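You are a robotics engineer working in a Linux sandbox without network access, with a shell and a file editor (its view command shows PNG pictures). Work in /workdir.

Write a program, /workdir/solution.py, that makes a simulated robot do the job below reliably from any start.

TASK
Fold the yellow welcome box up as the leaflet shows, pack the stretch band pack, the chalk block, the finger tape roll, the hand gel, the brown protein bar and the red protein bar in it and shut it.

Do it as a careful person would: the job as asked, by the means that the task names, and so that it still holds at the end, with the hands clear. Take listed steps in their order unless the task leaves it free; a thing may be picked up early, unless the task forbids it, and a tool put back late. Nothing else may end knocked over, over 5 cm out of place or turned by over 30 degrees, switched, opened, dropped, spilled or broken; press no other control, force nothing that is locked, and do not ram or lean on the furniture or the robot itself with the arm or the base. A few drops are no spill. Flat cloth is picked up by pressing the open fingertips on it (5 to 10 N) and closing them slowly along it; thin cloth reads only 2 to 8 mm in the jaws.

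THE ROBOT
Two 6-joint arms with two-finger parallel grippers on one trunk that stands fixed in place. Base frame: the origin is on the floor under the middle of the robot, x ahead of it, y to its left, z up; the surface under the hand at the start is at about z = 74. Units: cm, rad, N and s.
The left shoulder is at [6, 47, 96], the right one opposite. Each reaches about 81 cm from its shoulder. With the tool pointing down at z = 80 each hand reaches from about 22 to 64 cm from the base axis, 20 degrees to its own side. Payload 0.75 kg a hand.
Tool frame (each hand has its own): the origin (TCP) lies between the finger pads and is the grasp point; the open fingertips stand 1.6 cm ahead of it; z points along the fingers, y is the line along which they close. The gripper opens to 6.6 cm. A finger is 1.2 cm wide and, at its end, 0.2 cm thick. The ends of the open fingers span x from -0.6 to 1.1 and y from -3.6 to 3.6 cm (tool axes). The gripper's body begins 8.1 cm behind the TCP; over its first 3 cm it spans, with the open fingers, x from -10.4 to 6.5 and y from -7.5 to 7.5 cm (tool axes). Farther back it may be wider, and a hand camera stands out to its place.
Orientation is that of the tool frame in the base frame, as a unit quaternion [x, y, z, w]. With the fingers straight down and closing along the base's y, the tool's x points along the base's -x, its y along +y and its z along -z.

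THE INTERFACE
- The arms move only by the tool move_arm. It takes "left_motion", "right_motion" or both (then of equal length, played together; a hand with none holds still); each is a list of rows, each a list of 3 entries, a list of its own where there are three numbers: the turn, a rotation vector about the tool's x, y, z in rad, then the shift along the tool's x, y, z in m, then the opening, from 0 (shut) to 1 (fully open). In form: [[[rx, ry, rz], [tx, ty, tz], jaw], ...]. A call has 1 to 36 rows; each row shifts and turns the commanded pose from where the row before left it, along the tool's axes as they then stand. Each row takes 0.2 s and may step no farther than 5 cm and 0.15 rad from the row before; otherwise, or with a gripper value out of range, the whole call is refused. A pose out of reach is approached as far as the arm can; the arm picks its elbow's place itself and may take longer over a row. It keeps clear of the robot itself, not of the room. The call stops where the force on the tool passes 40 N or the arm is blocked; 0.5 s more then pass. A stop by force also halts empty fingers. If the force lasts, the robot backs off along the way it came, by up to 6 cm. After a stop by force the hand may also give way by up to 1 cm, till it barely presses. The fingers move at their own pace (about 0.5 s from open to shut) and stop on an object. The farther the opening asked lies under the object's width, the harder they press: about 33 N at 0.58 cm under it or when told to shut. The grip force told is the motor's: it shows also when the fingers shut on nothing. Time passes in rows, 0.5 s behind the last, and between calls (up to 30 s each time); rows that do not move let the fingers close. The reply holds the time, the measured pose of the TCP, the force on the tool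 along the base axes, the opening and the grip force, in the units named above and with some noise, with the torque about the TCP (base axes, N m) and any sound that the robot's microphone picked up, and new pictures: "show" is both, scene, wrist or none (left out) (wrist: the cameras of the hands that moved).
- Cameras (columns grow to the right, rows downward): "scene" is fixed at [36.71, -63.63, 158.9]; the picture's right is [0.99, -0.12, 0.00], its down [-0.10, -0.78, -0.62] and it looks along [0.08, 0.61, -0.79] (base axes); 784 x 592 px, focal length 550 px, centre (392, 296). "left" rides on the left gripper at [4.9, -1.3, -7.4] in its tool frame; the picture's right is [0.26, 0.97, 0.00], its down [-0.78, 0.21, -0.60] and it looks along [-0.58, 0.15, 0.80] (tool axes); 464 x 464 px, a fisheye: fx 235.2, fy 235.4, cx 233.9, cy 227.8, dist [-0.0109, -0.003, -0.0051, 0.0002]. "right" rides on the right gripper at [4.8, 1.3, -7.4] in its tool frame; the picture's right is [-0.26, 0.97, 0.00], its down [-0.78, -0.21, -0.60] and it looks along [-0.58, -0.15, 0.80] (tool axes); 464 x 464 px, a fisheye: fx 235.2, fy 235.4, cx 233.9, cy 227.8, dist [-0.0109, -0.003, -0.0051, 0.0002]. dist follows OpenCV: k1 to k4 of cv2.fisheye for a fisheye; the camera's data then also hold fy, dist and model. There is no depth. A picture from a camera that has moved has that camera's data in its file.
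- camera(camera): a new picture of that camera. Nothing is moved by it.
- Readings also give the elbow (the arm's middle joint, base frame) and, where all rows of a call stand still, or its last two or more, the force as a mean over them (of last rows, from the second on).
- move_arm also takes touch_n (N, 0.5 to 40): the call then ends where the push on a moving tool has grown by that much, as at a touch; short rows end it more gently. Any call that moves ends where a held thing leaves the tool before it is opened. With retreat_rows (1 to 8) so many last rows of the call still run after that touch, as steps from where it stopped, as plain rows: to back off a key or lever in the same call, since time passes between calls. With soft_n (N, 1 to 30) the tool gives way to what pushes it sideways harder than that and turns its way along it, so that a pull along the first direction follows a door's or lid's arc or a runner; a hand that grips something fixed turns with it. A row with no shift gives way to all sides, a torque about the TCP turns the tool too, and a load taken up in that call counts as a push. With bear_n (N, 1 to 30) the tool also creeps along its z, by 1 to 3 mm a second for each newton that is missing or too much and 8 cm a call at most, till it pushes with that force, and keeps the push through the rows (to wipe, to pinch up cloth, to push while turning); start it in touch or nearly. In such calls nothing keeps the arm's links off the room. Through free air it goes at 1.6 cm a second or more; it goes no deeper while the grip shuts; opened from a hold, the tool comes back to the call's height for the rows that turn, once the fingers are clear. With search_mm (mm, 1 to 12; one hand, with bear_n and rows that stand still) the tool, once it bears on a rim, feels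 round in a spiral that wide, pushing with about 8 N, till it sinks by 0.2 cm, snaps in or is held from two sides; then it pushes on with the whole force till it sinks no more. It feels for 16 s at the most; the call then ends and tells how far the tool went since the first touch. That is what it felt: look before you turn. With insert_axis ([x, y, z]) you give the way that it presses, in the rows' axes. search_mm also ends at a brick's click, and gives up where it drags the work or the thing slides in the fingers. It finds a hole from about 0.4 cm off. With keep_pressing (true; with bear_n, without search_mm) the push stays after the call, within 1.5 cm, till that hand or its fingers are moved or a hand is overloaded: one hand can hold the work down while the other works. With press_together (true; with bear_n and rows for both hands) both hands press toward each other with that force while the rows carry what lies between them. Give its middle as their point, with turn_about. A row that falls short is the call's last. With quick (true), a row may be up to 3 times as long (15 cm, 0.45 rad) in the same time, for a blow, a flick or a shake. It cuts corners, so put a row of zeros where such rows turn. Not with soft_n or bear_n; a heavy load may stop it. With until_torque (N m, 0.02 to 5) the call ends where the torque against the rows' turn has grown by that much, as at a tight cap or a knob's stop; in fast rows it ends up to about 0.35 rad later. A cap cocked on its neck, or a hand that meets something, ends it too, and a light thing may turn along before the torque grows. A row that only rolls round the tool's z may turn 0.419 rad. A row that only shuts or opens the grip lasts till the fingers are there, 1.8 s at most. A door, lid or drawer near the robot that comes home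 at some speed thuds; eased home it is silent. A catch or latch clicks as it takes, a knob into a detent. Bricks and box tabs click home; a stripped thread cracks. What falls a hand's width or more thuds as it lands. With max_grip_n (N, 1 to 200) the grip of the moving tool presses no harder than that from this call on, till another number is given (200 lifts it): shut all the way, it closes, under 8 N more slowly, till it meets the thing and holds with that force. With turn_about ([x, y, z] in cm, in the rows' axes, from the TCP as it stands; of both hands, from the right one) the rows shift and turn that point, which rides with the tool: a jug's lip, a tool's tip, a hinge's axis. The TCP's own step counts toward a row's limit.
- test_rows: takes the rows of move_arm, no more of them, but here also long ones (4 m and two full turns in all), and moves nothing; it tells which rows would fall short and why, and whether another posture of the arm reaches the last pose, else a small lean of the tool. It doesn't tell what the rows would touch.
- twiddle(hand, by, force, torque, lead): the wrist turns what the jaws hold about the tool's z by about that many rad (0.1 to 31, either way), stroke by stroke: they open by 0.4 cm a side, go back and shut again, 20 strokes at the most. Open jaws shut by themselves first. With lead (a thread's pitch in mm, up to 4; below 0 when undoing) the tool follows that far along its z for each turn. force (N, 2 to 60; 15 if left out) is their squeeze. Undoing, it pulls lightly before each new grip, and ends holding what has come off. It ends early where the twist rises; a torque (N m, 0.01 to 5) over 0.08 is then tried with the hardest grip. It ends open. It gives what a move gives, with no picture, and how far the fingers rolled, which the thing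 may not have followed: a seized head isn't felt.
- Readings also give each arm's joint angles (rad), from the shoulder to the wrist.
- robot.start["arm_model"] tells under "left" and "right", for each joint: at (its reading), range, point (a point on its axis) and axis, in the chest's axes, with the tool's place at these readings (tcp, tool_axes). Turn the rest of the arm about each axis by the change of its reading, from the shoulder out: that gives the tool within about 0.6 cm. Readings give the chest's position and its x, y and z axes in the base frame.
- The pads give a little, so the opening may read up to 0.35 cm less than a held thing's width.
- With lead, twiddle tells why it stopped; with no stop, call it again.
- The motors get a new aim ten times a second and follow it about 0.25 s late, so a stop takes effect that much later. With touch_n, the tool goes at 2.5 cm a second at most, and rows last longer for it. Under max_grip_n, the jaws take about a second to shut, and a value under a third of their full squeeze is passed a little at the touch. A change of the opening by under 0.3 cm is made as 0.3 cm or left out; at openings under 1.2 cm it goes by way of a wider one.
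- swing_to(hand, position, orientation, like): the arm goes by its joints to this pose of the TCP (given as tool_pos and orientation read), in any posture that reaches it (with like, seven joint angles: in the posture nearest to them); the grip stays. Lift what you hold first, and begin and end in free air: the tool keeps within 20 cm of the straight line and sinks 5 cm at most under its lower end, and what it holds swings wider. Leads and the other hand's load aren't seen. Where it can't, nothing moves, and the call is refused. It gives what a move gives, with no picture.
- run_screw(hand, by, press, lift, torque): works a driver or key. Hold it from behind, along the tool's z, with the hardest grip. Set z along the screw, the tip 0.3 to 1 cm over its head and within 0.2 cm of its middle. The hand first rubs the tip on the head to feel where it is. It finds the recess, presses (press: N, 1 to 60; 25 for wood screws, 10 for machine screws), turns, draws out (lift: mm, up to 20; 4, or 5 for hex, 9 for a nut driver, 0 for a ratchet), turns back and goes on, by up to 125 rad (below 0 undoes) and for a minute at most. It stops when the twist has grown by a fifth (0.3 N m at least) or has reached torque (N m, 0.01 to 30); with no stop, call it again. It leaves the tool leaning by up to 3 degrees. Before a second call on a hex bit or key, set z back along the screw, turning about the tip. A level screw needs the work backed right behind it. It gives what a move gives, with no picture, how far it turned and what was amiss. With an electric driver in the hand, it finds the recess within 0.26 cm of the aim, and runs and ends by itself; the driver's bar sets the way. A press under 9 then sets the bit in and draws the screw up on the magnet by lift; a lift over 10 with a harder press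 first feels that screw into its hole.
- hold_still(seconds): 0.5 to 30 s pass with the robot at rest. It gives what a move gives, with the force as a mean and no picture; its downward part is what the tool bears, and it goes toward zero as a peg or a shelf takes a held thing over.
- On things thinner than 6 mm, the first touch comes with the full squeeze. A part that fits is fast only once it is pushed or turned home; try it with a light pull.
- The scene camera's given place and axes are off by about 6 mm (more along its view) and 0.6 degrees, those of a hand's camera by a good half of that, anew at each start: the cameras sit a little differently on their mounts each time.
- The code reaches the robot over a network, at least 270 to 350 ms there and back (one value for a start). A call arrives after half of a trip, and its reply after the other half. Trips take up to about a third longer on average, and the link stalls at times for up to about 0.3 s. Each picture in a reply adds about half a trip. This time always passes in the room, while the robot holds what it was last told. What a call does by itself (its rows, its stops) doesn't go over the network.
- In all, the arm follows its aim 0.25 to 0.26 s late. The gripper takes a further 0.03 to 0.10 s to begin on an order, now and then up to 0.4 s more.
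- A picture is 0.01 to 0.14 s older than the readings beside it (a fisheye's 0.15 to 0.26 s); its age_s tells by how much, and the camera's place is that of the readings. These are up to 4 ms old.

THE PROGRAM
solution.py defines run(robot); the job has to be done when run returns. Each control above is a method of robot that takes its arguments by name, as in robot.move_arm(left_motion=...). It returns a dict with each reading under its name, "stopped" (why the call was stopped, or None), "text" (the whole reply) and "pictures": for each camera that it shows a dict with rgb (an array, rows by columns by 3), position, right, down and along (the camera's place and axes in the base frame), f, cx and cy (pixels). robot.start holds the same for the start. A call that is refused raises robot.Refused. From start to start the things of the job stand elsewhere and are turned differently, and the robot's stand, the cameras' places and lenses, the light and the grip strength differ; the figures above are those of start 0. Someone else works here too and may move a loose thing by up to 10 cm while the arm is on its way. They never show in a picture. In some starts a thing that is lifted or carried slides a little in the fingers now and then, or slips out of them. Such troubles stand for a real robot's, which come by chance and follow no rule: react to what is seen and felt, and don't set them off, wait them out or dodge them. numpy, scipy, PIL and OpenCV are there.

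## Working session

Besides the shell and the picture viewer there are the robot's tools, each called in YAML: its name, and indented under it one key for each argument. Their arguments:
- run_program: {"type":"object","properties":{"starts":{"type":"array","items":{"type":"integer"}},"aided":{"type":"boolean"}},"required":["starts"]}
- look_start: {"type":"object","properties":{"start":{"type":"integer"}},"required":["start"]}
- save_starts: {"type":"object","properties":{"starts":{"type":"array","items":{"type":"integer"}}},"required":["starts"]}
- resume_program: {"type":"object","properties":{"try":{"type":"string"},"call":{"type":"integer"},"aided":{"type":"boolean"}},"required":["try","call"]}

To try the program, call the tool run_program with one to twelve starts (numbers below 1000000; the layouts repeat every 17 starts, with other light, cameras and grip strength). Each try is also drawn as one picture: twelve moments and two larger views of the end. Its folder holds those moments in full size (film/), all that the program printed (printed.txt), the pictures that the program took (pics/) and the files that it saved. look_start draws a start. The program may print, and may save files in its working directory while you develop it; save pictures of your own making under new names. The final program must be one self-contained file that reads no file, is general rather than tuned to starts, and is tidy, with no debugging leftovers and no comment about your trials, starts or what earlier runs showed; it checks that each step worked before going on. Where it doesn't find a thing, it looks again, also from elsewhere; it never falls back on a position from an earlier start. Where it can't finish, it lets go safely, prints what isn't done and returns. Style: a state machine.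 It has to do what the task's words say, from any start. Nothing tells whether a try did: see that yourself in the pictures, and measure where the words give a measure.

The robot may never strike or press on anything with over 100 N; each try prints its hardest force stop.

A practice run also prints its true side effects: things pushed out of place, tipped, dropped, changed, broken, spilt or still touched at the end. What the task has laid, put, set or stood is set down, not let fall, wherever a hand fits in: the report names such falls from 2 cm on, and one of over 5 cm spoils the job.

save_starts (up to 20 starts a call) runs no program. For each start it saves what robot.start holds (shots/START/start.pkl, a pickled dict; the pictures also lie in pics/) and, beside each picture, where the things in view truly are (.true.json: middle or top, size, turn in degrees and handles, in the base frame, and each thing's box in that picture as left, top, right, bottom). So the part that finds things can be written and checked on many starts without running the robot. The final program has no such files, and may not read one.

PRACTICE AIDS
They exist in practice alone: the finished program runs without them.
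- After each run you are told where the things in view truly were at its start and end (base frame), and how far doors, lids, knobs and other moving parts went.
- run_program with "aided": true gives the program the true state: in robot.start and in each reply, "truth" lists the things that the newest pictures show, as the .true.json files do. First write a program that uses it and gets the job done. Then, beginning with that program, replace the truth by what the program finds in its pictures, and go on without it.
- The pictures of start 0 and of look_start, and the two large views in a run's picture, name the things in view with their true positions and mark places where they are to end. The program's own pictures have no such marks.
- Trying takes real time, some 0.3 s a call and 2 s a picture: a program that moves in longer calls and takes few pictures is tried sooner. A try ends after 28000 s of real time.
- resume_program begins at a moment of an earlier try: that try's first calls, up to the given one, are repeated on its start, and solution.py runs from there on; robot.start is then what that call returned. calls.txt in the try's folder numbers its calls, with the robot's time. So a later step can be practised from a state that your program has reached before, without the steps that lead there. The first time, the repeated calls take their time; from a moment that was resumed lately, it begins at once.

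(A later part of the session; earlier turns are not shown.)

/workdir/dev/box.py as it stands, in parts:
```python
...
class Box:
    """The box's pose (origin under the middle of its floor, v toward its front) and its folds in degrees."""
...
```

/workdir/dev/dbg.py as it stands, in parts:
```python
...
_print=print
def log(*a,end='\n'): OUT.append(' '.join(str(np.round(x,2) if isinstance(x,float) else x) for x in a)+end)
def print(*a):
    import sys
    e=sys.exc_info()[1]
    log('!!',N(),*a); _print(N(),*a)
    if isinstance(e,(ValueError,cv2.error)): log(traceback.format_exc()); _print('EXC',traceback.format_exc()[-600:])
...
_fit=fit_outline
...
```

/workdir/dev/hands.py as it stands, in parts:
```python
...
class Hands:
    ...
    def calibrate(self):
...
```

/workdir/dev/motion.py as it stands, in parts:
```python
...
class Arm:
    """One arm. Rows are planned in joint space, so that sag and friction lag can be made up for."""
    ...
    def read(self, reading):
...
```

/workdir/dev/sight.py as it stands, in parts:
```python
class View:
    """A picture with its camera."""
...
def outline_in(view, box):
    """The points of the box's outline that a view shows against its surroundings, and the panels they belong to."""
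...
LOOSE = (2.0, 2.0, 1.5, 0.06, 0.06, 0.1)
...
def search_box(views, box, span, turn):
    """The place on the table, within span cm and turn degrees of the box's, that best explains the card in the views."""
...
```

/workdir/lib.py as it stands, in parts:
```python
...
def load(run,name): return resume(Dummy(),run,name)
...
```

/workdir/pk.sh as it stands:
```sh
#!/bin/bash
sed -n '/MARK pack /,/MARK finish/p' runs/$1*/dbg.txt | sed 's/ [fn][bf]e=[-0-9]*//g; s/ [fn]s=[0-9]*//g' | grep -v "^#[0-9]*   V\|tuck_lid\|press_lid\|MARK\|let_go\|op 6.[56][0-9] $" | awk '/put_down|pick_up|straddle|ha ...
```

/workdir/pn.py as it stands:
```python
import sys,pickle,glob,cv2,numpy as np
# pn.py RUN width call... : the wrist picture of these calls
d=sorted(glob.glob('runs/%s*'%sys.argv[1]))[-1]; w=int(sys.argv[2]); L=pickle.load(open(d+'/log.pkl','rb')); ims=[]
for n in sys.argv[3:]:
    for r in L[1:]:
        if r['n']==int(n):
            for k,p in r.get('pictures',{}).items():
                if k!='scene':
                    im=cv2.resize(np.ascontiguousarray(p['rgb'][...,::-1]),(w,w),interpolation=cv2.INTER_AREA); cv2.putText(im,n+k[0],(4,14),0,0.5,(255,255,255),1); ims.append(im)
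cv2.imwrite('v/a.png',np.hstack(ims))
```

View /workdir/v/a.png

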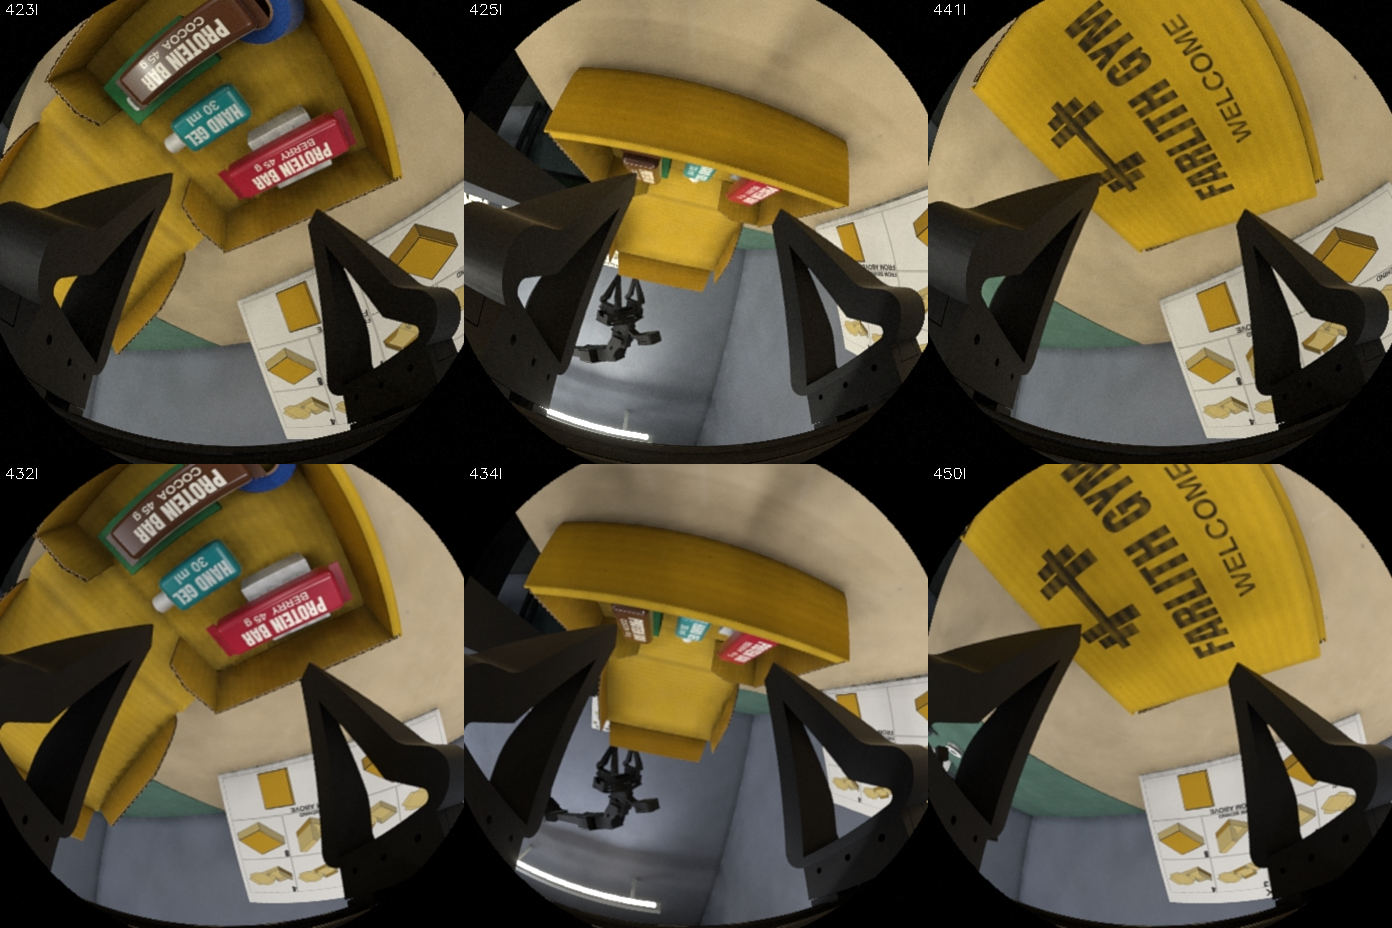

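```bash
cd /workdir; sed -n '/MARK pack3 /,/MARK pack4/p' runs/086_start131/dbg.txt | cut -c1-170; echo; sed -n '/MARK pack3 /,/MARK pack4/p' runs/086_start140/dbg.txt | cut -c1-170; echo; head -30 runs/086_start135/dbg.txt | cut -c1-220; for s in 130 131 132 133 134 136 137 138 139 140 141; do grep " cal " runs/086_start$s/dbg.txt | cut -c1-200; done
```

```text
== MARK pack3 #342 t=834
#346   I finger ([58.3, 34.3, 74.0], 48, 0.3) T ([58.7, 34.5, 75.2], -88.0, 0)
#346   choose carry [240, 0, 10, 1.5, 0] [0.04] 0.8s
#348   I finger ([58.2, 34.3, 74.0], 155, 0.4) T ([58.7, 34.5, 75.2], -88.0, 0)
#351   I finger ([58.2, 34.3, 74.0], 159, 0.4) T ([58.7, 34.5, 75.2], -88.0, 0)
#352 pick_up l d [ 0.12  0.13 -0.01] F [-7.  2.  2.] op 6.60 
#353 pick_up l d [0.39 0.08 0.31] F [1. 0. 7.] op 6.60 
#354 pick_up l d [0.49 0.03 0.33] F [2. 0. 7.] op 5.04 
#356   V [40.83  3.9 ] -0.1 q 0.86 {} T 41.5 4.0 0/0 ffe=90 front=90 inner=95 nbe=90 nfe=90 ns=89 rim=84 tuck=66
#359 put_down l d [ 0.52 -0.22  0.93] F [-5.  7. 12.] op 4.88 
#360 put_down l d [ 0.36 -0.18  0.18] F [-2.  3.  4.] op 5.59 
#361 put_down l d [ 0.03  0.08 -0.17] F [ 1. -3. -3.] op 6.60 
#364   P finger True off [0.1 0.9 2.7] yaw 58.0 tilt 37
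== MARK pack4 #364 t=874

== MARK pack3 #349 t=910
#353   I finger ([57.1, 34.1, 74.0], 92, 0.2) T ([56.2, 34.0, 75.2], -110.0, 0)
#353   choose carry [195, 0, 10, 1.5, 0] [0.04] 0.8s
#355   I finger ([57.1, 34.0, 74.0], 166, 0.3) T ([56.2, 34.0, 75.2], -110.0, 0)
#359   I finger ([57.1, 34.1, 74.0], 156, 0.2) T ([56.2, 34.0, 75.2], -110.0, 0)
#360 pick_up l d [ 0.06 -0.12  0.09] F [-6.  2.  2.] op 6.60 
#361 pick_up l d [ 0.05 -0.18 -0.13] F [-7.  2.  2.] op 6.60 
#362 pick_up l d [ 0.12 -0.25 -0.06] F [-6.  2.  2.] op 4.93 
#364   V [40.75  3.51] -1.0 q 0.85 {} T 39.7 3.3 -1/0 ffe=90 front=90 inner=96 nbe=89 nfe=90 ns=89 rim=83 tuck=68
#368 put_down l d [ 0.38 -0.02  0.73] F [-4.  6.  8.] op 4.90 
#369 put_down l d [0.2  0.01 0.24] F [-4.  5.  4.] op 5.61 
#370 put_down l d [ 0.12  0.11 -0.1 ] F [ 2. -3. -4.] op 6.60 
#373   P finger True off [0.3 1.1 1.4] yaw 61.0 tilt 0
== MARK pack4 #373 t=954

== MARK find_blank #0 t=0
== MARK calibrate #1 t=0
#23 cal 90.17 0.77 0.98 0.71 0.5 0.9 0.99 0.96 0.82 [45.21 -0.38 74.  ] 16.47 T 44.6 -0.1 17/0 
!! #24 calibrate: the pictures of the blank do not agree
== MARK calibrate2 #26 t=70
#44 cal 90.51 0.78 0.97 0.71 0.52 0.9 0.99 0.95 0.73 [45.06 -0.38 74.  ] 16.74 T 44.6 -0.1 17/0 
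!! #45 calibrate: the pictures of the blank do not agree
== MARK calibrate3 #47 t=130
#65 cal 91.76 0.77 0.98 0.72 0.56 0.89 0.99 0.96 0.92 [45.05 -0.38 74.  ] 16.74 T 44.6 -0.1 17/0 
!! #66 calibrate: the pictures of the blank do not agree
== MARK calibrate4 #68 t=190
#77 cal 91.76 0.77 0.98 0.69 0.53 [45.05 -0.38 74.  ] 16.74 T 44.6 -0.1 17/0 
!! #78 calibrate: the left camera does not find the blank
== MARK calibrate5 #80 t=223
#97 cal 92.2 0.76 0.97 0.73 0.52 0.9 0.99 0.96 0.85 [45.18 -0.37 74.  ] 16.51 T 44.6 -0.1 17/0 
!! #98 calibrate: the pictures of the blank do not agree
== MARK give_up #100 t=278
!! #100 Not done: the box is not folded up; the stretch band pack is not packed; the chalk block is not packed; the finger tape roll is not packed; the hand gel is not packed; the brown protein bar is not packed; the red
#23 cal 9.23 0.99 0.97 0.99 1.0 0.99 1.0 1.0 1.0 [40.9  -3.36 74.  ] -13.18 T 41.0 -3.5 -13/0 
#23 cal 14.63 0.99 0.99 0.98 0.98 0.98 0.99 0.98 0.98 [39.24 -2.28 74.  ] 10.48 T 39.9 -2.0 11/0 
#23 cal 18.2 0.93 0.99 0.71 0.58 0.99 0.99 1.0 0.98 [40.37 -0.16 74.  ] 10.41 T 40.7 -0.6 10/0 
#23 cal 11.62 0.99 0.99 0.99 0.99 0.99 1.0 0.92 1.0 [44.52 -2.82 74.  ] 11.88 T 44.4 -2.9 12/0 
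#23 cal 7.5 1.0 0.99 0.99 0.97 0.98 1.0 1.0 0.69 [42.91 -2.19 74.  ] -0.07 T 43.1 -2.2 0/0 
#23 cal 16.56 0.99 0.98 0.97 0.97 0.96 0.78 1.0 0.87 [43.41 -4.96 74.  ] -6.13 T 43.5 -4.7 -5/0 
#23 cal 26.26 0.99 0.99 0.96 0.99 0.8 1.0 0.89 0.84 [39.53 -3.54 74.  ] 11.74 T 39.5 -3.4 12/0 
#23 cal 9.43 0.99 0.98 0.98 1.0 0.99 1.0 0.94 0.98 [42.42 -2.46 74.  ] 18.17 T 42.3 -2.7 18/0 
#23 cal 10.98 0.99 1.0 0.99 0.98 0.99 0.99 0.99 1.0 [48.23 -2.75 74.  ] 7.0 T 48.1 -2.6 7/0 
#23 cal 15.23 1.0 0.99 0.98 0.95 0.99 1.0 0.98 0.96 [42.76 -0.66 74.  ] 26.92 T 41.6 -0.7 27/0 
#23 cal 11.67 0.99 0.89 1.0 0.99 0.98 0.98 0.99 0.97 [39.92 -4.35 74.  ] -11.35 T 40.0 -4.3 -12/0 
```

```bash
cd /workdir; sed -n '/MARK raise_front/,/MARK raise_front3/p' runs/086_start132/dbg.txt | sed 's/ [fn][bf]e=[-0-9]*//g; s/ [fn]s=[0-9]*//g' | cut -c1-190; echo; sed -n '/MARK roll_front/,/MARK raise_back/p' runs/086_start134/dbg.txt | sed 's/ [fn][bf]e=[-0-9]*//g; s/ [fn]s=[0-9]*//g' | cut -c1-170 | grep -B12 -A8 "STOP"
```

```text
== MARK raise_front #170 t=448
#170   choose set_to_work [2, 20, 0, 1, 33, 10, 90, 15] [2.29 1.54] 3.2s
#174 set_to_work r d [0.07 0.16 0.15] F [ 0. -0. 24.] op 0.00 
#175 set_to_work r d [0.07 0.16 0.14] F [ 5.  5. 29.] op 0.00 
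#176   V [40.49 -4.7 ] 12.3 q 0.98 {} T 40.6 -5.3 12/0
#177 start_flap l d [-0.3   0.13  0.12] F [-4.  4.  2.] op 6.60 
#179 start_flap l d [ 0.21 -0.18  0.18] F [-2.  2.  9.] op 6.56 
#180 start_flap l d [ 0.11 -0.02  0.04] F [-8. 12.  6.] op 6.60 
#181 start_flap l d [ 0.05 -0.02  0.05] F [-8. 18. 13.] op 6.60 r d [0.08 0.13 0.13] F [ 2. -2. 26.] op 0.00 
#182 start_flap l d [ 0.33 -0.25  0.05] F [-8. 19.  7.] op 6.60 
#183 start_flap l d [ 0.15 -0.01 -0.19] F [ 6. -5. -4.] op 6.60 r d [ 0.09 -0.04  0.13] F [ 5.  2. 31.] op 0.00 
#184 fold_flap l d [ 0.01  0.33 -0.11] F [-8.  9.  9.] op 6.60 
#185 fold_flap l d [ 0.02 -0.08  0.27] F [-6.  9.  1.] op 6.60 
#186 fold_flap l d [-0.16  0.11  0.07] F [ 6. -7. -2.] op 6.60 
#189   V [40.34 -4.93] 11.8 q 0.96 0.95 {'front': 42} T 40.7 -5.5 11/0 front=41 inner=12 rim=6
== MARK roll_front #189 t=498
#189   choose set_to_work [0, 0, 24, 10, 0, 15] [2.54 1.93] 1.5s
#193 set_to_work r d [0.16 0.16 0.1 ] F [ 0. -0. 28.] op 0.00 
#194 set_to_work r d [0.16 0.16 0.11] F [-1. -2. 29.] op 0.00 
#195   V [40.71 -4.91] 12.1 q 0.91 {} T 40.7 -5.4 11/0 inner=12 rim=6
#196 roll_front l d [-0.17  0.13  0.47] F [-3.  2.  3.] op 0.00 
#197 roll_front l d [-0.07  0.14  0.93] F [-4.  7. 22.] op 2.38 
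#199 roll_front l d [ 0.53 -0.53  3.53] F [-7. 11. 34.] op 2.84 
!! #200 STOP stopped in row 3 (left hand): the force on the tool passed its limit at 48 N (the readings are from after the stop); the commanded
#200 clamp_front l d [0. 0. 0.] F [-1.  3.  3.] op 2.96 
#201 clamp_front l d [ 0.06 -0.28  0.44] F [ 0. -1.  5.] op 0.00 
#202 clamp_front l d [-0.04  0.37 -0.38] F [ 5. -6. 20.] op 0.00 
#203 clamp_front l d [-0.07  0.45 -0.37] F [ 0. -0. 15.] op 0.00 
#204 clamp_front l d [-0.07  0.46 -0.37] F [-3.  5. 13.] op 0.00 
#205 clamp_front l d [-0.03  0.29 -0.27] F [-3.  4.  3.] op 6.60 
#209   V [ 42.17 -11.7 ] 13.9 q 0.16 0.14 0.15 0.15 0.19 0.15 0.55 0.58 0.55 0.59 0.65 0.7 {'front': 78, 'inner': 90} T 42.2 -14.2 14/0 front=54 inner=12 rim=46
!! #209 roll_front: the front wall springs open again
#215   V [ 42.23 -13.19] 13.4 q 0.53 0.52 0.54 0.52 0.8 0.76 {'front': 53, 'inner': 62} T 42.2 -14.2 14/0 front=52 inner=12 rim=45
== MARK roll_front2 #215 t=558
!! #215 roll_front: a place is out of reach
#219   V [ 42.32 -13.79] 13.4 q 0.82 0.88 0.87 0.86 0.83 0.88 {'front': 20, 'inner': 62} T 42.2 -14.2 14/0 front=52 inner=12 rim=45
== MARK roll_front3 #219 t=564
== MARK raise_front2 #219 t=564
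!! #219 raise_front: a place is out of reach
#223   V [ 42.21 -13.72] 13.6 q 0.89 0.9 0.86 0.91 0.84 0.91 {'front': 28, 'inner': 90} T 42.2 -14.2 14/0 front=52 inner=12 rim=45
== MARK raise_front3 #223 t=570
== MARK raise_front4 #227 t=576
!! #227 raise_front: a place is out of reach
#231   V [ 42.24 -13.73] 13.6 q 0.85 0.87 0.89 0.86 0.85 0.87 {'front': 18, 'inner': 62} T 42.2 -14.2 14/0 front=52 inner=12 rim=45
== MARK raise_front5 #231 t=582
!! #231 raise_front: a place is out of reach
#235   V [ 42.27 -13.8 ] 13.6 q 0.83 0.89 0.88 0.87 0.83 0.89 {'front': 18, 'inner': 62} T 42.2 -14.2 14/0 front=52 inner=12 rim=45
== MARK raise_front6 #235 t=588
!! #235 raise_front: a place is out of reach
== MARK give_up #237 t=591
!! #237 Not done: the box is not folded up; the stretch band pack is not packed; the chalk block is not packed; the finger tape roll is not packed; the hand gel is not packed; the brown prot

== MARK roll_front #178 t=472
#178   choose set_to_work [0, 0, 32, 10, 90, 0] [2.35 1.53] 1.7s
#182 set_to_work r d [-0.12  0.01  0.23] F [-1. -2. 24.] op 0.00 
#183 set_to_work r d [-0.12  0.01  0.22] F [ 3.  2. 31.] op 0.00 
#184   V [41.05 -4.72] 11.3 q 0.86 {} T 41.2 -4.7 11/0 inner=17 rim=2
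#185 roll_front l d [ 0.11 -0.15  0.39] F [-4.  4.  4.] op 0.00 
#186 roll_front l d [ 0.02  0.11 -0.39] F [-4.  6. 10.] op 2.41 
!! #188 STOP stopped in row 4 (left hand): the held thing left the tool; the commanded pose is now the measured one
#188 roll_front l d [0. 0. 0.] F [-1.  0. -0.] op 2.74 
#189 clamp_front l d [-0.07  0.04  0.09] F [ 3. -6.  2.] op 2.70 
#190 clamp_front l d [0.33 0.06 0.7 ] F [-2.  2. -2.] op 0.81 
#191 clamp_front l d [-0.21  0.29 -0.6 ] F [ 2. -3.  9.] op 0.85 
#192 clamp_front l d [-0.23  0.34 -0.57] F [-2.  1.  5.] op 0.89 
#193 clamp_front l d [-0.25  0.38 -0.57] F [-1.  0.  4.] op 0.89 
#194 clamp_front l d [ 0.1   0.09 -0.19] F [ 1. -1. -3.] op 6.59 
#199   V [41.14 -4.41] 11.1 q 0.84 0.85 0.99 0.99 0.92 0.86 {'front': 88, 'inner': 90} T 41.3 -4.4 11/0 front=90 inner=103 rim=76
--
#271   V [43.27  7.58] 2.7 q 0.87 {} T 43.4 7.5 3/0 front=90 inner=95 rim=84
#271   choose set_to_work [1.8, 10, 35, 1, 39, 34, -60, 0] [2.12 1.39] 7.0s
#274 set_to_work l d [-0.08 -0.12  0.07] F [-3.  4. 20.] op 0.00 
#275 set_to_work l d [-0.09 -0.11  0.05] F [ 14. -18.  23.] op 0.00 
#276   V [43.16  7.37] 2.7 q 0.91 {} T 43.4 7.5 3/0 fw=102 tuck=60
#277 start_flap r d [-0.36 -0.48 -0.57] F [-4. -5.  6.] op 6.59 
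#279 start_flap r d [0.09 0.07 0.14] F [ -8. -13.  24.] op 6.59 
#280 start_flap r d [-0.11  0.16 -0.03] F [-11.  -5.  10.] op 6.59 
#281 start_flap r d [-0.09  0.08  0.  ] F [-21.  -6.  24.] op 6.59 l d [-0.19 -0.01  0.05] F [ 8. -6. 25.] op 0.00 
#282 start_flap r d [-0.34 -0.04 -0.8 ] F [-19.  -2.   3.] op 6.59 
#283 start_flap r d [-0.11 -0.4  -0.57] F [ 4.  3. -5.] op 6.59 l d [-0.01  0.17  0.05] F [ 13. -14.  26.] op 0.00 
#284 fold_flap r d [-0.39 -0.49 -0.06] F [-12. -17.  29.] op 6.59 
!! #285 STOP stopped in row 3 (right hand): the force on the tool passed its limit at 44 N (the readings are from after the stop); the commande
#285 fold_flap r d [0. 0. 0.] F [ 3.  3. -2.] op 6.59 
!! #285 crease_lid_flaps: an arm was stopped
#292   V [42.9  7.7] 4.1 q 0.97 0.98 {'near wing': 11} T 43.2 7.7 4/0 fw=102 nw=9 rim=84 tuck=60
== MARK crease_lid_flaps4 #292 t=728
#292   choose set_to_work [1.8, 10, 20, 1, 39, 34, -60, -15] [2.18 1.34] 7.0s
#295 set_to_work l d [-0.32 -0.18  0.11] F [ 6. -8. 20.] op 0.00 
#296 set_to_work l d [-0.32 -0.19  0.11] F [ 5. -7. 24.] op 0.00 
#297   V [42.99  7.72] 4.1 q 0.99 {} T 43.2 7.6 4/0 fw=102 nw=9 tuck=60
```

```bash
cd /workdir; cat lib.py; python3 - <<'E'
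import pickle,numpy as np,cv2,sys
sys.path.insert(0,'.')
import lib
S=lib.load.__globals__
for run in ('086_start135','086_start132'):
    L=pickle.load(open('runs/%s/log.pkl'%run,'rb'))
    print([ (r['n'],list(r['pictures'])) for r in L[1:26] if r.get('pictures')])
E
```

```text
import pickle,sys,numpy as np
exec(open('solution.py').read())
class Dummy:
    start={}
    class Refused(Exception): pass
def load(run,name): return resume(Dummy(),run,name)
class Done(Exception): pass
def choose(dislike,*groups):
    v=_choose(dislike,*groups); k=0; sp=[]; team=[]
    for g in groups:
        n=len(g[0].option); team+=[c for c in g if list(c.option)==v[k:k+n]][:1]; k+=n
    raise Done(v,[margins(c.arm,c.poses,c.box,**c.limits) for c in team],[c.spare for c in team],[gap_between(a.body,b.body)-1.5 for a,b in combinations(team,2)])
def probe(h,place,f):
    h.box=flat_box(*place,h.box.folds)
    t=time.time()
    try: f()
    except Done as d: v,m,sp,g=d.args; return '%.1f'%min(sp+g)+' '+str(v)+' '+' '.join(str(np.round(x,1)) for x in m)+' gap %s %.0fs'%(np.round(g,1),time.time()-t)
    except Setback: return 'none %.0fs'%(time.time()-t)
[(8, ['left']), (10, ['left']), (12, ['left']), (14, ['left']), (17, ['right']), (19, ['right']), (21, ['right']), (23, ['right'])]
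[(8, ['left']), (10, ['left']), (12, ['left']), (14, ['left']), (17, ['right']), (19, ['right']), (21, ['right']), (23, ['right'])]
```

```bash
cd /workdir; cat > t_cal.py <<'E'
import sys
from lib import *
rows=[]
for run in sys.argv[1:]:
    L=pickle.load(open('runs/%s/log.pkl'%run,'rb')); ims=[];cs=[]
    for r in L[1:]:
        if r['n'] in (8,10,12,14):
            v=View(r['pictures']['left']); im=np.ascontiguousarray(v.rgb[...,::-1]).copy()
            box=Box(*r['box'])
            seen,a,C=_fit(v,search_box([v],box,4.5,5),LOOSE)
            pts,px,nm,sz,ow=outline_in(v,seen)
            c=cv2.cvtColor(((v.card+1)*127).astype(np.uint8),cv2.COLOR_GRAY2BGR)
            for p in px: cv2.circle(c,tuple(np.round(p).astype(int)),1,(0,0,255),-1)
            ims.append(im);cs.append(c); _print(run,r['n'],a,seen.p,seen.yaw)
    rows+=[np.hstack(ims),np.hstack(cs)]
cv2.imwrite('v/a.png',cv2.resize(np.vstack(rows),None,fx=0.75,fy=0.75,interpolation=cv2.INTER_AREA))
E
python3 t_cal.py 086_start135 086_start132
```

```text
Traceback (most recent call last):
  File "/workdir/t_cal.py", line 10, in <module>
    seen,a,C=_fit(v,search_box([v],box,4.5,5),LOOSE)
             ^^^^
NameError: name '_fit' is not defined
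```

View /workdir/v/a.png

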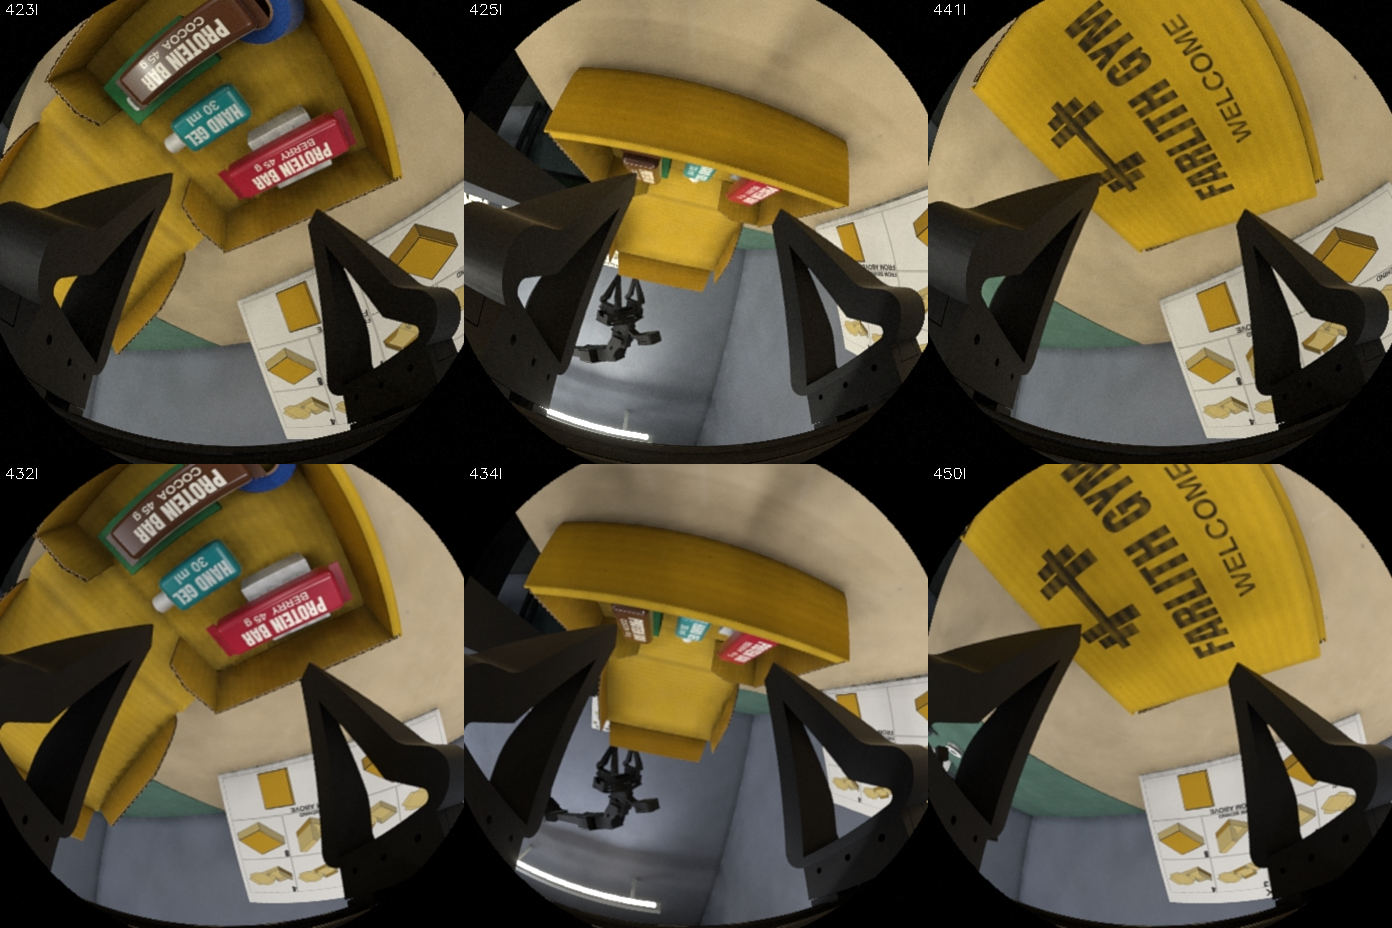

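```bash
cd /workdir; sed -i "s/^from lib import \*/exec(open('lib.py').read())/" t_cal.py; python3 t_cal.py 086_start135 086_start132
```

```text
086_start135 8 0.7704918032786885 [45.06 -3.67 74.34] 19.618429404163074
086_start135 10 0.9798994974874372 [43.95 -0.98 73.76] 17.937451746245873
086_start135 12 0.7161290322580646 [48.03 -5.13 73.21] 19.0968384270216
086_start135 14 0.5307692307692308 [47.52 -5.62 73.08] 14.471881618697095
086_start132 8 0.9259259259259259 [38.83 -2.96 74.53] 13.767768332658981
086_start132 10 0.9944444444444445 [38.98 -1.29 72.96] 11.976646903259024
086_start132 12 0.6312056737588653 [42.82 -4.91 74.46] 16.27519358744575
086_start132 14 0.5614035087719298 [39.92 -4.51 73.88] 14.953215467375887
```

View /workdir/v/a.png

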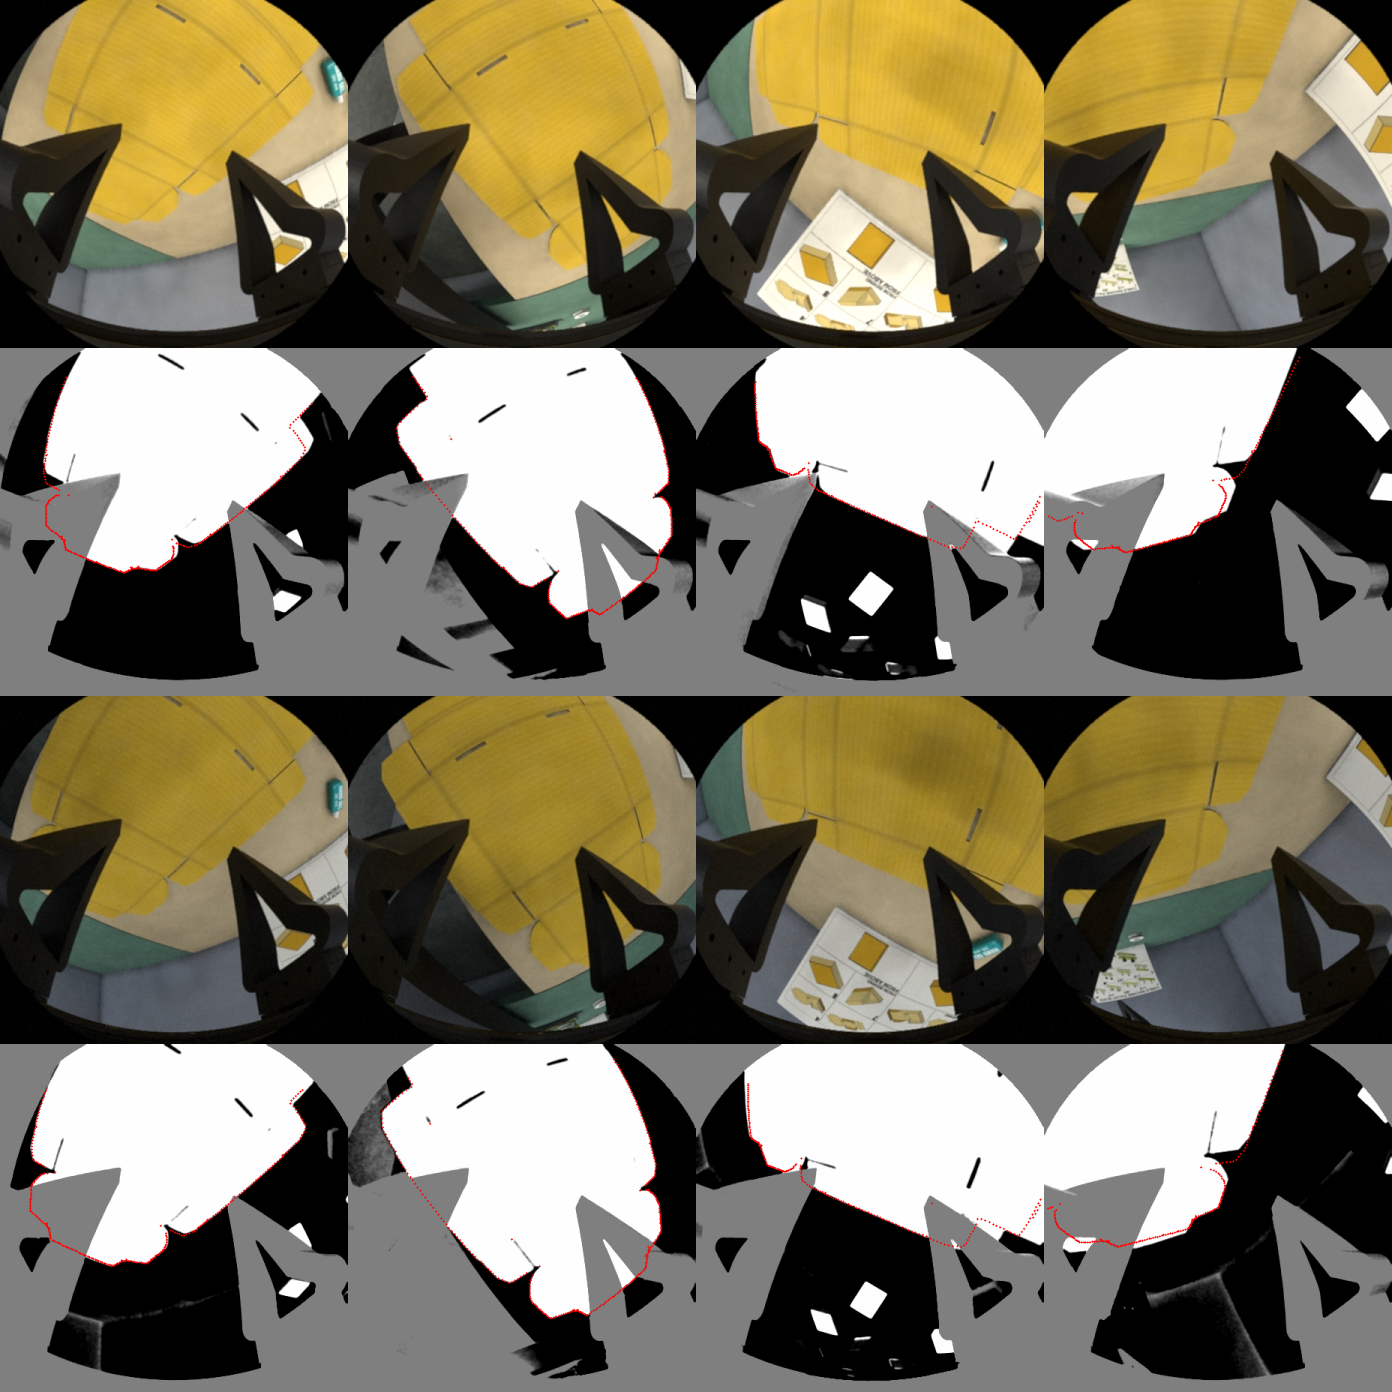

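```bash
cd /workdir; cat > t_cal2.py <<'E'
import sys,glob
exec(open('lib.py').read())
def fits(view,box,mode):
    if mode==0: starts=[search_box([view],box,4.5,5)]
    else: starts=[Box(box.R,box(u,v)) for u,v in ((0,0),(0,3),(0,-3),(3,0),(-3,0))]
    return [_fit(view,s,LOOSE) for s in starts]
for d in sorted(glob.glob('runs/08[06]_*')):
    L=pickle.load(open(d+'/log.pkl','rb')); M=pickle.load(open(d+'/marks.pkl','rb'))
    tb=[t for t in L[0]['truth'] if t['name']=='yellow welcome box'][0]
    shots=[r for r in L[1:26] if set(r.get('pictures',{}))&{'left','right'}][:8]
    arms={n:Arm(n,L[0]) for n in('left','right')}; box=Box(*shots[0]['box'])
    for n,a in arms.items(): a.camera_shift=shots[-1]['cal'][n][1] if n=='left' else [r for r in L[1:30] if r['n']>shots[-1]['n']][0]['cal'][n][1]
    out=''
    for mode in (0,1):
        sg=[];q=[];t0=time.time()
        for r in shots:
            n=[k for k in r['pictures'] if k!='scene'][0]; a=arms[n]; a.offset=np.zeros(6); a.read(r)
            v=View(r['pictures'][n]); v.eye=v.eye+a.told[0]@a.camera_shift
            f=fits(v,box,mode); b=max(f,key=lambda f:f[1]); q.append('%2d'%min(99,b[1]*100)+('' if mode==0 else '/%d'%sum(x[1]>b[1]-0.03 for x in f)))
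            if b[1]>0.7: sg.append((a,a.q_now,b[0],b[2]))
        try: c=calibrate(tuple(arms.values()),sg,box); e=c.p[:2]-tb['centre'][:2]
        except Setback: e='fail'
        out+=' | %s cost %.0f err %s'%(' '.join(q),DBG['cal'],e if isinstance(e,str) else np.round(e,1))
    _print(d[5:],out,'%.0fs'%(time.time()-t0))
E
python3 t_cal2.py
```

```text
080_start120  | 99 99 86 99 89 98 84 98 cost 26 err [ 0.2 -0.2] | 99/5 99/5 99/3 99/5 97/3 99/5 98/1 98/1 cost 16 err [ 0.2 -0.2] 3s
080_start121  | 99 98 99 99 92 99 98 71 cost 21 err [0.2 0.1] | 99/4 98/4 99/3 99/4 99/3 99/5 99/4 98/1 cost 15 err [0.1 0. ] 3s
080_start122  | 98 98 76 97 99 98 99 96 cost 15 err [ 0.2 -0. ] | 98/5 98/4 99/3 98/3 99/4 99/5 99/3 94/2 cost 12 err [ 0.2 -0. ] 3s
080_start123  | 99 97 77 97 98 99 98 77 cost 20 err [ 1.3 -0.1] | 99/4 98/5 98/3 97/5 99/3 99/3 99/4 91/1 cost 18 err [ 1.3 -0.1] 3s
080_start126  | 91 99 87 82 98 99 93 99 cost 23 err [-0.2  0.1] | 99/4 99/4 98/3 99/3 99/4 99/5 99/3 94/2 cost 8 err [-0.4  0.2] 3s
080_start127  | 99 99 99 99 98 99 48 93 cost 11 err [-0.1 -0.1] | 99/5 99/5 99/4 99/4 98/5 99/5 99/2 99/2 cost 9 err [-0.2 -0.1] 3s
080_start128  | 99 98 98 89 97 99 99 99 cost 18 err [-0.5  0.3] | 99/4 98/4 99/2 99/3 98/5 99/5 99/4 99/4 cost 13 err [-0.6  0.4] 3s
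080_start129  | 99 98 34 98 99 99 99 84 cost 14 err [ 1.  -0.4] | 99/4 98/4 98/2 98/2 99/4 99/4 99/3 88/2 cost 20 err [ 1.  -0.5] 3s
086_start130  | 99 97 98 99 99 99 99 99 cost 9 err [-0.1  0.1] | 99/2 99/3 99/3 99/3 99/5 99/4 99/3 99/3 cost 9 err [-0.   0.1] 3s
086_start131  | 99 99 97 98 97 98 98 98 cost 15 err [-0.7 -0.3] | 99/4 99/4 98/2 98/2 99/3 99/5 98/4 99/4 cost 19 err [-0.7 -0.3] 3s
086_start132  | 92 99 71 58 98 99 99 98 cost 18 err [-0.3  0.4] | 99/3 99/3 99/2 99/3 98/4 99/4 99/4 98/3 cost 13 err [-0.4  0.5] 3s
086_start133  | 98 99 99 99 98 99 91 99 cost 12 err [0.1 0.1] | 98/4 99/4 99/3 99/4 98/4 99/5 99/4 98/2 cost 7 err [0.2 0.1] 3s
086_start134  | 99 98 99 97 98 99 99 68 cost 7 err [-0.2  0. ] | 99/4 99/4 99/3 99/2 98/5 99/5 99/5 98/3 cost 8 err [-0.2  0. ] 3s
086_start135  | 77 97 71 50 89 98 96 82 cost 90 err fail | 99/5 98/5 99/3 99/4 97/3 98/5 99/3 91/2 cost 11 err [-0.1  0.6] 3s
086_start136  | 98 97 97 96 96 78 99 87 cost 17 err [-0.1 -0.3] | 98/5 98/4 98/4 98/4 97/5 99/5 99/5 99/3 cost 15 err [-0.1 -0.2] 3s
086_start137  | 99 98 95 99 80 99 88 83 cost 26 err [ 0.  -0.1] | 99/4 98/4 96/4 99/4 98/2 99/4 91/3 95/3 cost 19 err [-0.  -0.1] 3s
086_start138  | 99 98 98 99 99 99 93 98 cost 9 err [0.1 0.2] | 99/4 98/4 99/4 99/4 99/5 99/5 99/3 99/1 cost 9 err [0.1 0.2] 3s
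086_start139  | 98 99 99 98 99 98 99 99 cost 11 err [ 0.1 -0.2] | 98/4 99/4 99/3 99/4 99/3 99/5 99/3 98/3 cost 12 err [ 0.1 -0.2] 3s
086_start140  | 99 99 97 94 99 99 98 96 cost 15 err [1.2 0. ] | 99/4 99/5 97/3 97/3 99/4 99/4 99/4 98/1 cost 13 err [1.2 0. ] 3s
086_start141  | 99 88 99 98 98 98 99 97 cost 12 err [-0.1 -0. ] | 99/3 88/3 99/4 99/4 97/4 98/4 99/3 95/4 cost 10 err [-0.  -0.1] 3s
```

```bash
cd /workdir; for d in runs/08[06]_*; do echo -n "${d:5} "; sed -n '/MARK roll_front /,/MARK lock_front/p' $d/dbg.txt | sed 's/ [fn][bf]e=[-0-9]*//g; s/ [fn]s=[0-9]*//g' | awk '/  V /&&!v++{printf "%s ", $0} /roll_front l/{printf "| %s ", $0}' | sed 's/#[0-9]* *//g; s/roll_front l //g; s/ q [0-9.]* {}//; s/  */ /g' | cut -c1-230; echo; done | grep -v '^$'
```

```text
080_start120 V [40.36 -4.83] 10.5 T 40.3 -4.6 11/0 inner=16 rim=2 | d [-0.18 0.08 0.04] F [-4. 3. 3.] op 0.00 | d [-0.08 0.18 -0.24] F [-1. 2. 10.] op 2.41 | d [-0.35 0.27 -0.43] F [ 2. -3. 6.] op 2.78 | d [ 0.03 0.38 -0.12] F [-3. 4. 1.] op 6
080_start121 V [40.69 -4.47] 9.8 T 40.6 -4.6 10/0 inner=16 rim=3 | d [-0.08 -0.01 0.29] F [-4. 3. 4.] op 0.00 | d [-0.09 0.1 -0.25] F [-2. 4. 10.] op 2.48 | d [-0.48 0.39 -0.57] F [-2. 2. 5.] op 2.85 | d [0.07 0.11 0.13] F [-2. 3. -1.] op 6.60
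080_start122 V [40.56 -4.6 ] 13.5 T 40.4 -4.6 14/0 inner=17 rim=3 | d [-0.13 -0.04 0.18] F [-3. 4. 4.] op 0.00 | d [-0.02 0.31 -0.11] F [-1. 3. 12.] op 2.54 | d [-0.19 0.45 -0.46] F [ 2. -1. 7.] op 2.89 | d [-0.07 0.68 -0.78] F [ 1. -2. 1.] op
080_start123 V [40.15 -5.52] 10.8 T 38.9 -5.4 10/0 inner=16 rim=3 | d [ 0.04 -0.1 0.13] F [-3. 2. 3.] op 0.00 | d [-0.04 0.23 -0.24] F [-2. 4. 11.] op 2.53 | d [-0.32 0.2 -0.49] F [ 1. -2. 6.] op 3.01 | d [-0.08 0.27 -0.17] F [-0. -1. -3.] op 
080_start126 V [40.02 -4.53] 12.7 T 40.3 -5.1 12/0 inner=14 rim=3 | d [-0.03 0.03 0.15] F [-2. 3. 3.] op 0.00 | d [-0.2 -0.13 -0.18] F [-1. 1. 11.] op 2.38 | d [-0.4 0.21 -0.64] F [ 2. -3. 7.] op 2.77 | d [-0.03 0.42 -0.88] F [ 0. -0. 2.] op 6
080_start127 V [39.49 -4.46] 13.8 T 39.5 -4.4 14/0 inner=13 rim=4 | d [0.09 0.19 0.12] F [-3. 3. 3.] op 0.00 | d [0.04 0.01 0.69] F [-6. 10. 22.] op 2.43 | d [-0.18 0.47 -0.72] F [ 2. -1. 7.] op 2.66 | d [-0.04 0.14 0.23] F [-3. 5. -0.] op 6.6
080_start128 V [40.13 -4.31] 13.2 T 40.5 -4.5 13/0 inner=16 rim=2 | d [0.17 0.09 0.17] F [-3. 4. 3.] op 0.00 | d [0.11 0.05 0.78] F [-5. 8. 19.] op 2.28 | d [-0.13 0.43 -0.8 ] F [ 1. -1. 5.] op 2.96 | d [-0.09 0.22 -0.27] F [ 2. -3. -2.] op 6.
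080_start129 V [39.07 -5.5 ] 12.4 T 38.6 -5.0 13/0 inner=17 rim=2 | d [-0.02 -0.15 0.1 ] F [-3. 2. 4.] op 0.00 | d [ 0.04 0.21 -0.24] F [-2. 6. 12.] op 2.48 | d [-0.3 0.25 -0.5 ] F [ 1. -3. 6.] op 2.84 | d [-0.02 0.62 -1.33] F [ 1. -1. 5.] op 
086_start130 V [40.65 -4.25] 10.4 T 40.6 -4.3 10/0 inner=19 rim=2 | d [ 0.16 -0. 0.01] F [-3. 2. 3.] op 0.00 | d [-0.01 0.03 0.73] F [-8. 12. 22.] op 2.29 | d [-0.23 0.31 -0.85] F [ 2. -0. 5.] op 2.88 
086_start131 V [40.6 -4.72] 13.8 T 41.2 -4.4 14/0 inner=13 rim=6 | d [0.1 0.06 0.34] F [-3. 3. 1.] op 0.00 | d [0.07 0. 0.07] F [-1. 2. 9.] op 2.51 | d [-0.27 0.31 -0.4 ] F [ 2. -2. 6.] op 2.97 
086_start132 V [40.71 -4.91] 12.1 T 40.7 -5.4 11/0 inner=12 rim=6 | d [-0.17 0.13 0.47] F [-3. 2. 3.] op 0.00 | d [-0.07 0.14 0.93] F [-4. 7. 22.] op 2.38 | d [ 0.53 -0.53 3.53] F [-7. 11. 34.] op 2.84 
086_start133 V [39.74 -5.37] 11.2 T 39.6 -5.3 11/0 inner=17 rim=3 | d [ 0.08 -0.2 0.35] F [-3. 3. 2.] op 0.00 | d [ 0.03 0.18 -0.34] F [-3. 6. 10.] op 2.35 | d [-0.14 0.12 -0.53] F [ 1. -2. 7.] op 2.83 
086_start134 V [41.05 -4.72] 11.3 T 41.2 -4.7 11/0 inner=17 rim=2 | d [ 0.11 -0.15 0.39] F [-4. 4. 4.] op 0.00 | d [ 0.02 0.11 -0.39] F [-4. 6. 10.] op 2.41 | d [0. 0. 0.] F [-1. 0. -0.] op 2.74 
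086_start135 
086_start136 V [40.34 -4.65] 11.0 T 40.4 -4.5 12/0 inner=18 rim=2 | d [ 0.12 0.12 -0.14] F [-4. 3. 3.] op 0.00 | d [ 0.02 0.14 -0.25] F [-3. 5. 10.] op 2.41 | d [-0.21 0.38 -0.75] F [-1. -0. 6.] op 2.87 
086_start137 V [40.56 -4.03] 10.9 T 40.8 -4.1 12/0 inner=16 rim=3 | d [-0.03 -0.03 0.34] F [-3. 3. 3.] op 0.00 | d [-0.13 0.02 0.02] F [ 1. 1. 11.] op 2.52 | d [-0.39 0.19 -0.39] F [ 2. -2. 6.] op 2.85 
086_start138 V [41.03 -3.88] 11.2 T 40.7 -4.2 11/0 inner=15 rim=4 | d [0.17 0.21 0.25] F [-3. 2. 4.] op 0.00 | d [-0.24 0.18 -0.17] F [-1. 3. 11.] op 2.38 | d [-0.52 0.41 -0.56] F [ 2. -1. 6.] op 2.88 
086_start139 V [41.08 -4.37] 12.4 T 41.0 -4.3 13/0 front=41 inner=14 rim=2 | d [0.34 0.11 0.08] F [-4. 3. 3.] op 0.00 | d [ 0.09 -0.07 0.8 ] F [-6. 10. 21.] op 2.42 | d [ 0.66 -0.76 2.83] F [ 2. -1. 22.] op 3.05 
086_start140 V [39.83 -4.69] 13.1 T 38.7 -4.8 13/0 inner=15 rim=3 | d [0.01 0.02 0.21] F [-3. 2. 2.] op 0.00 | d [-0.01 0.18 -0.23] F [-1. 2. 9.] op 2.52 | d [-0.33 0.26 -0.52] F [ 1. -0. 6.] op 2.92 
086_start141 V [40.52 -4.67] 12.0 T 40.3 -4.7 12/0 inner=19 rim=2 | d [ 0.05 -0.01 0.08] F [-3. 3. 3.] op 0.00 | d [-0.1 0.15 -0.42] F [-3. 5. 9.] op 2.48 | d [-0.32 0.31 -0.7 ] F [ 1. -1. 7.] op 2.92 
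```

```bash
cd /workdir; ls runs/086_start132 runs/086_start132/film; python3 pn.py 086_start132 464 189 195 209
```

```text
runs/086_start132:
calls.txt
dbg.txt
film
film.png
log.pkl
marks.pkl
pics
printed.txt
solution.py

runs/086_start132/film:
00_0s.png
01_17s.png
02_48s.png
03_72s.png
04_95s.png
05_120s.png
06_176s.png
07_229s.png
08_285s.png
09_375s.png
10_497s.png
11_596s.png
```

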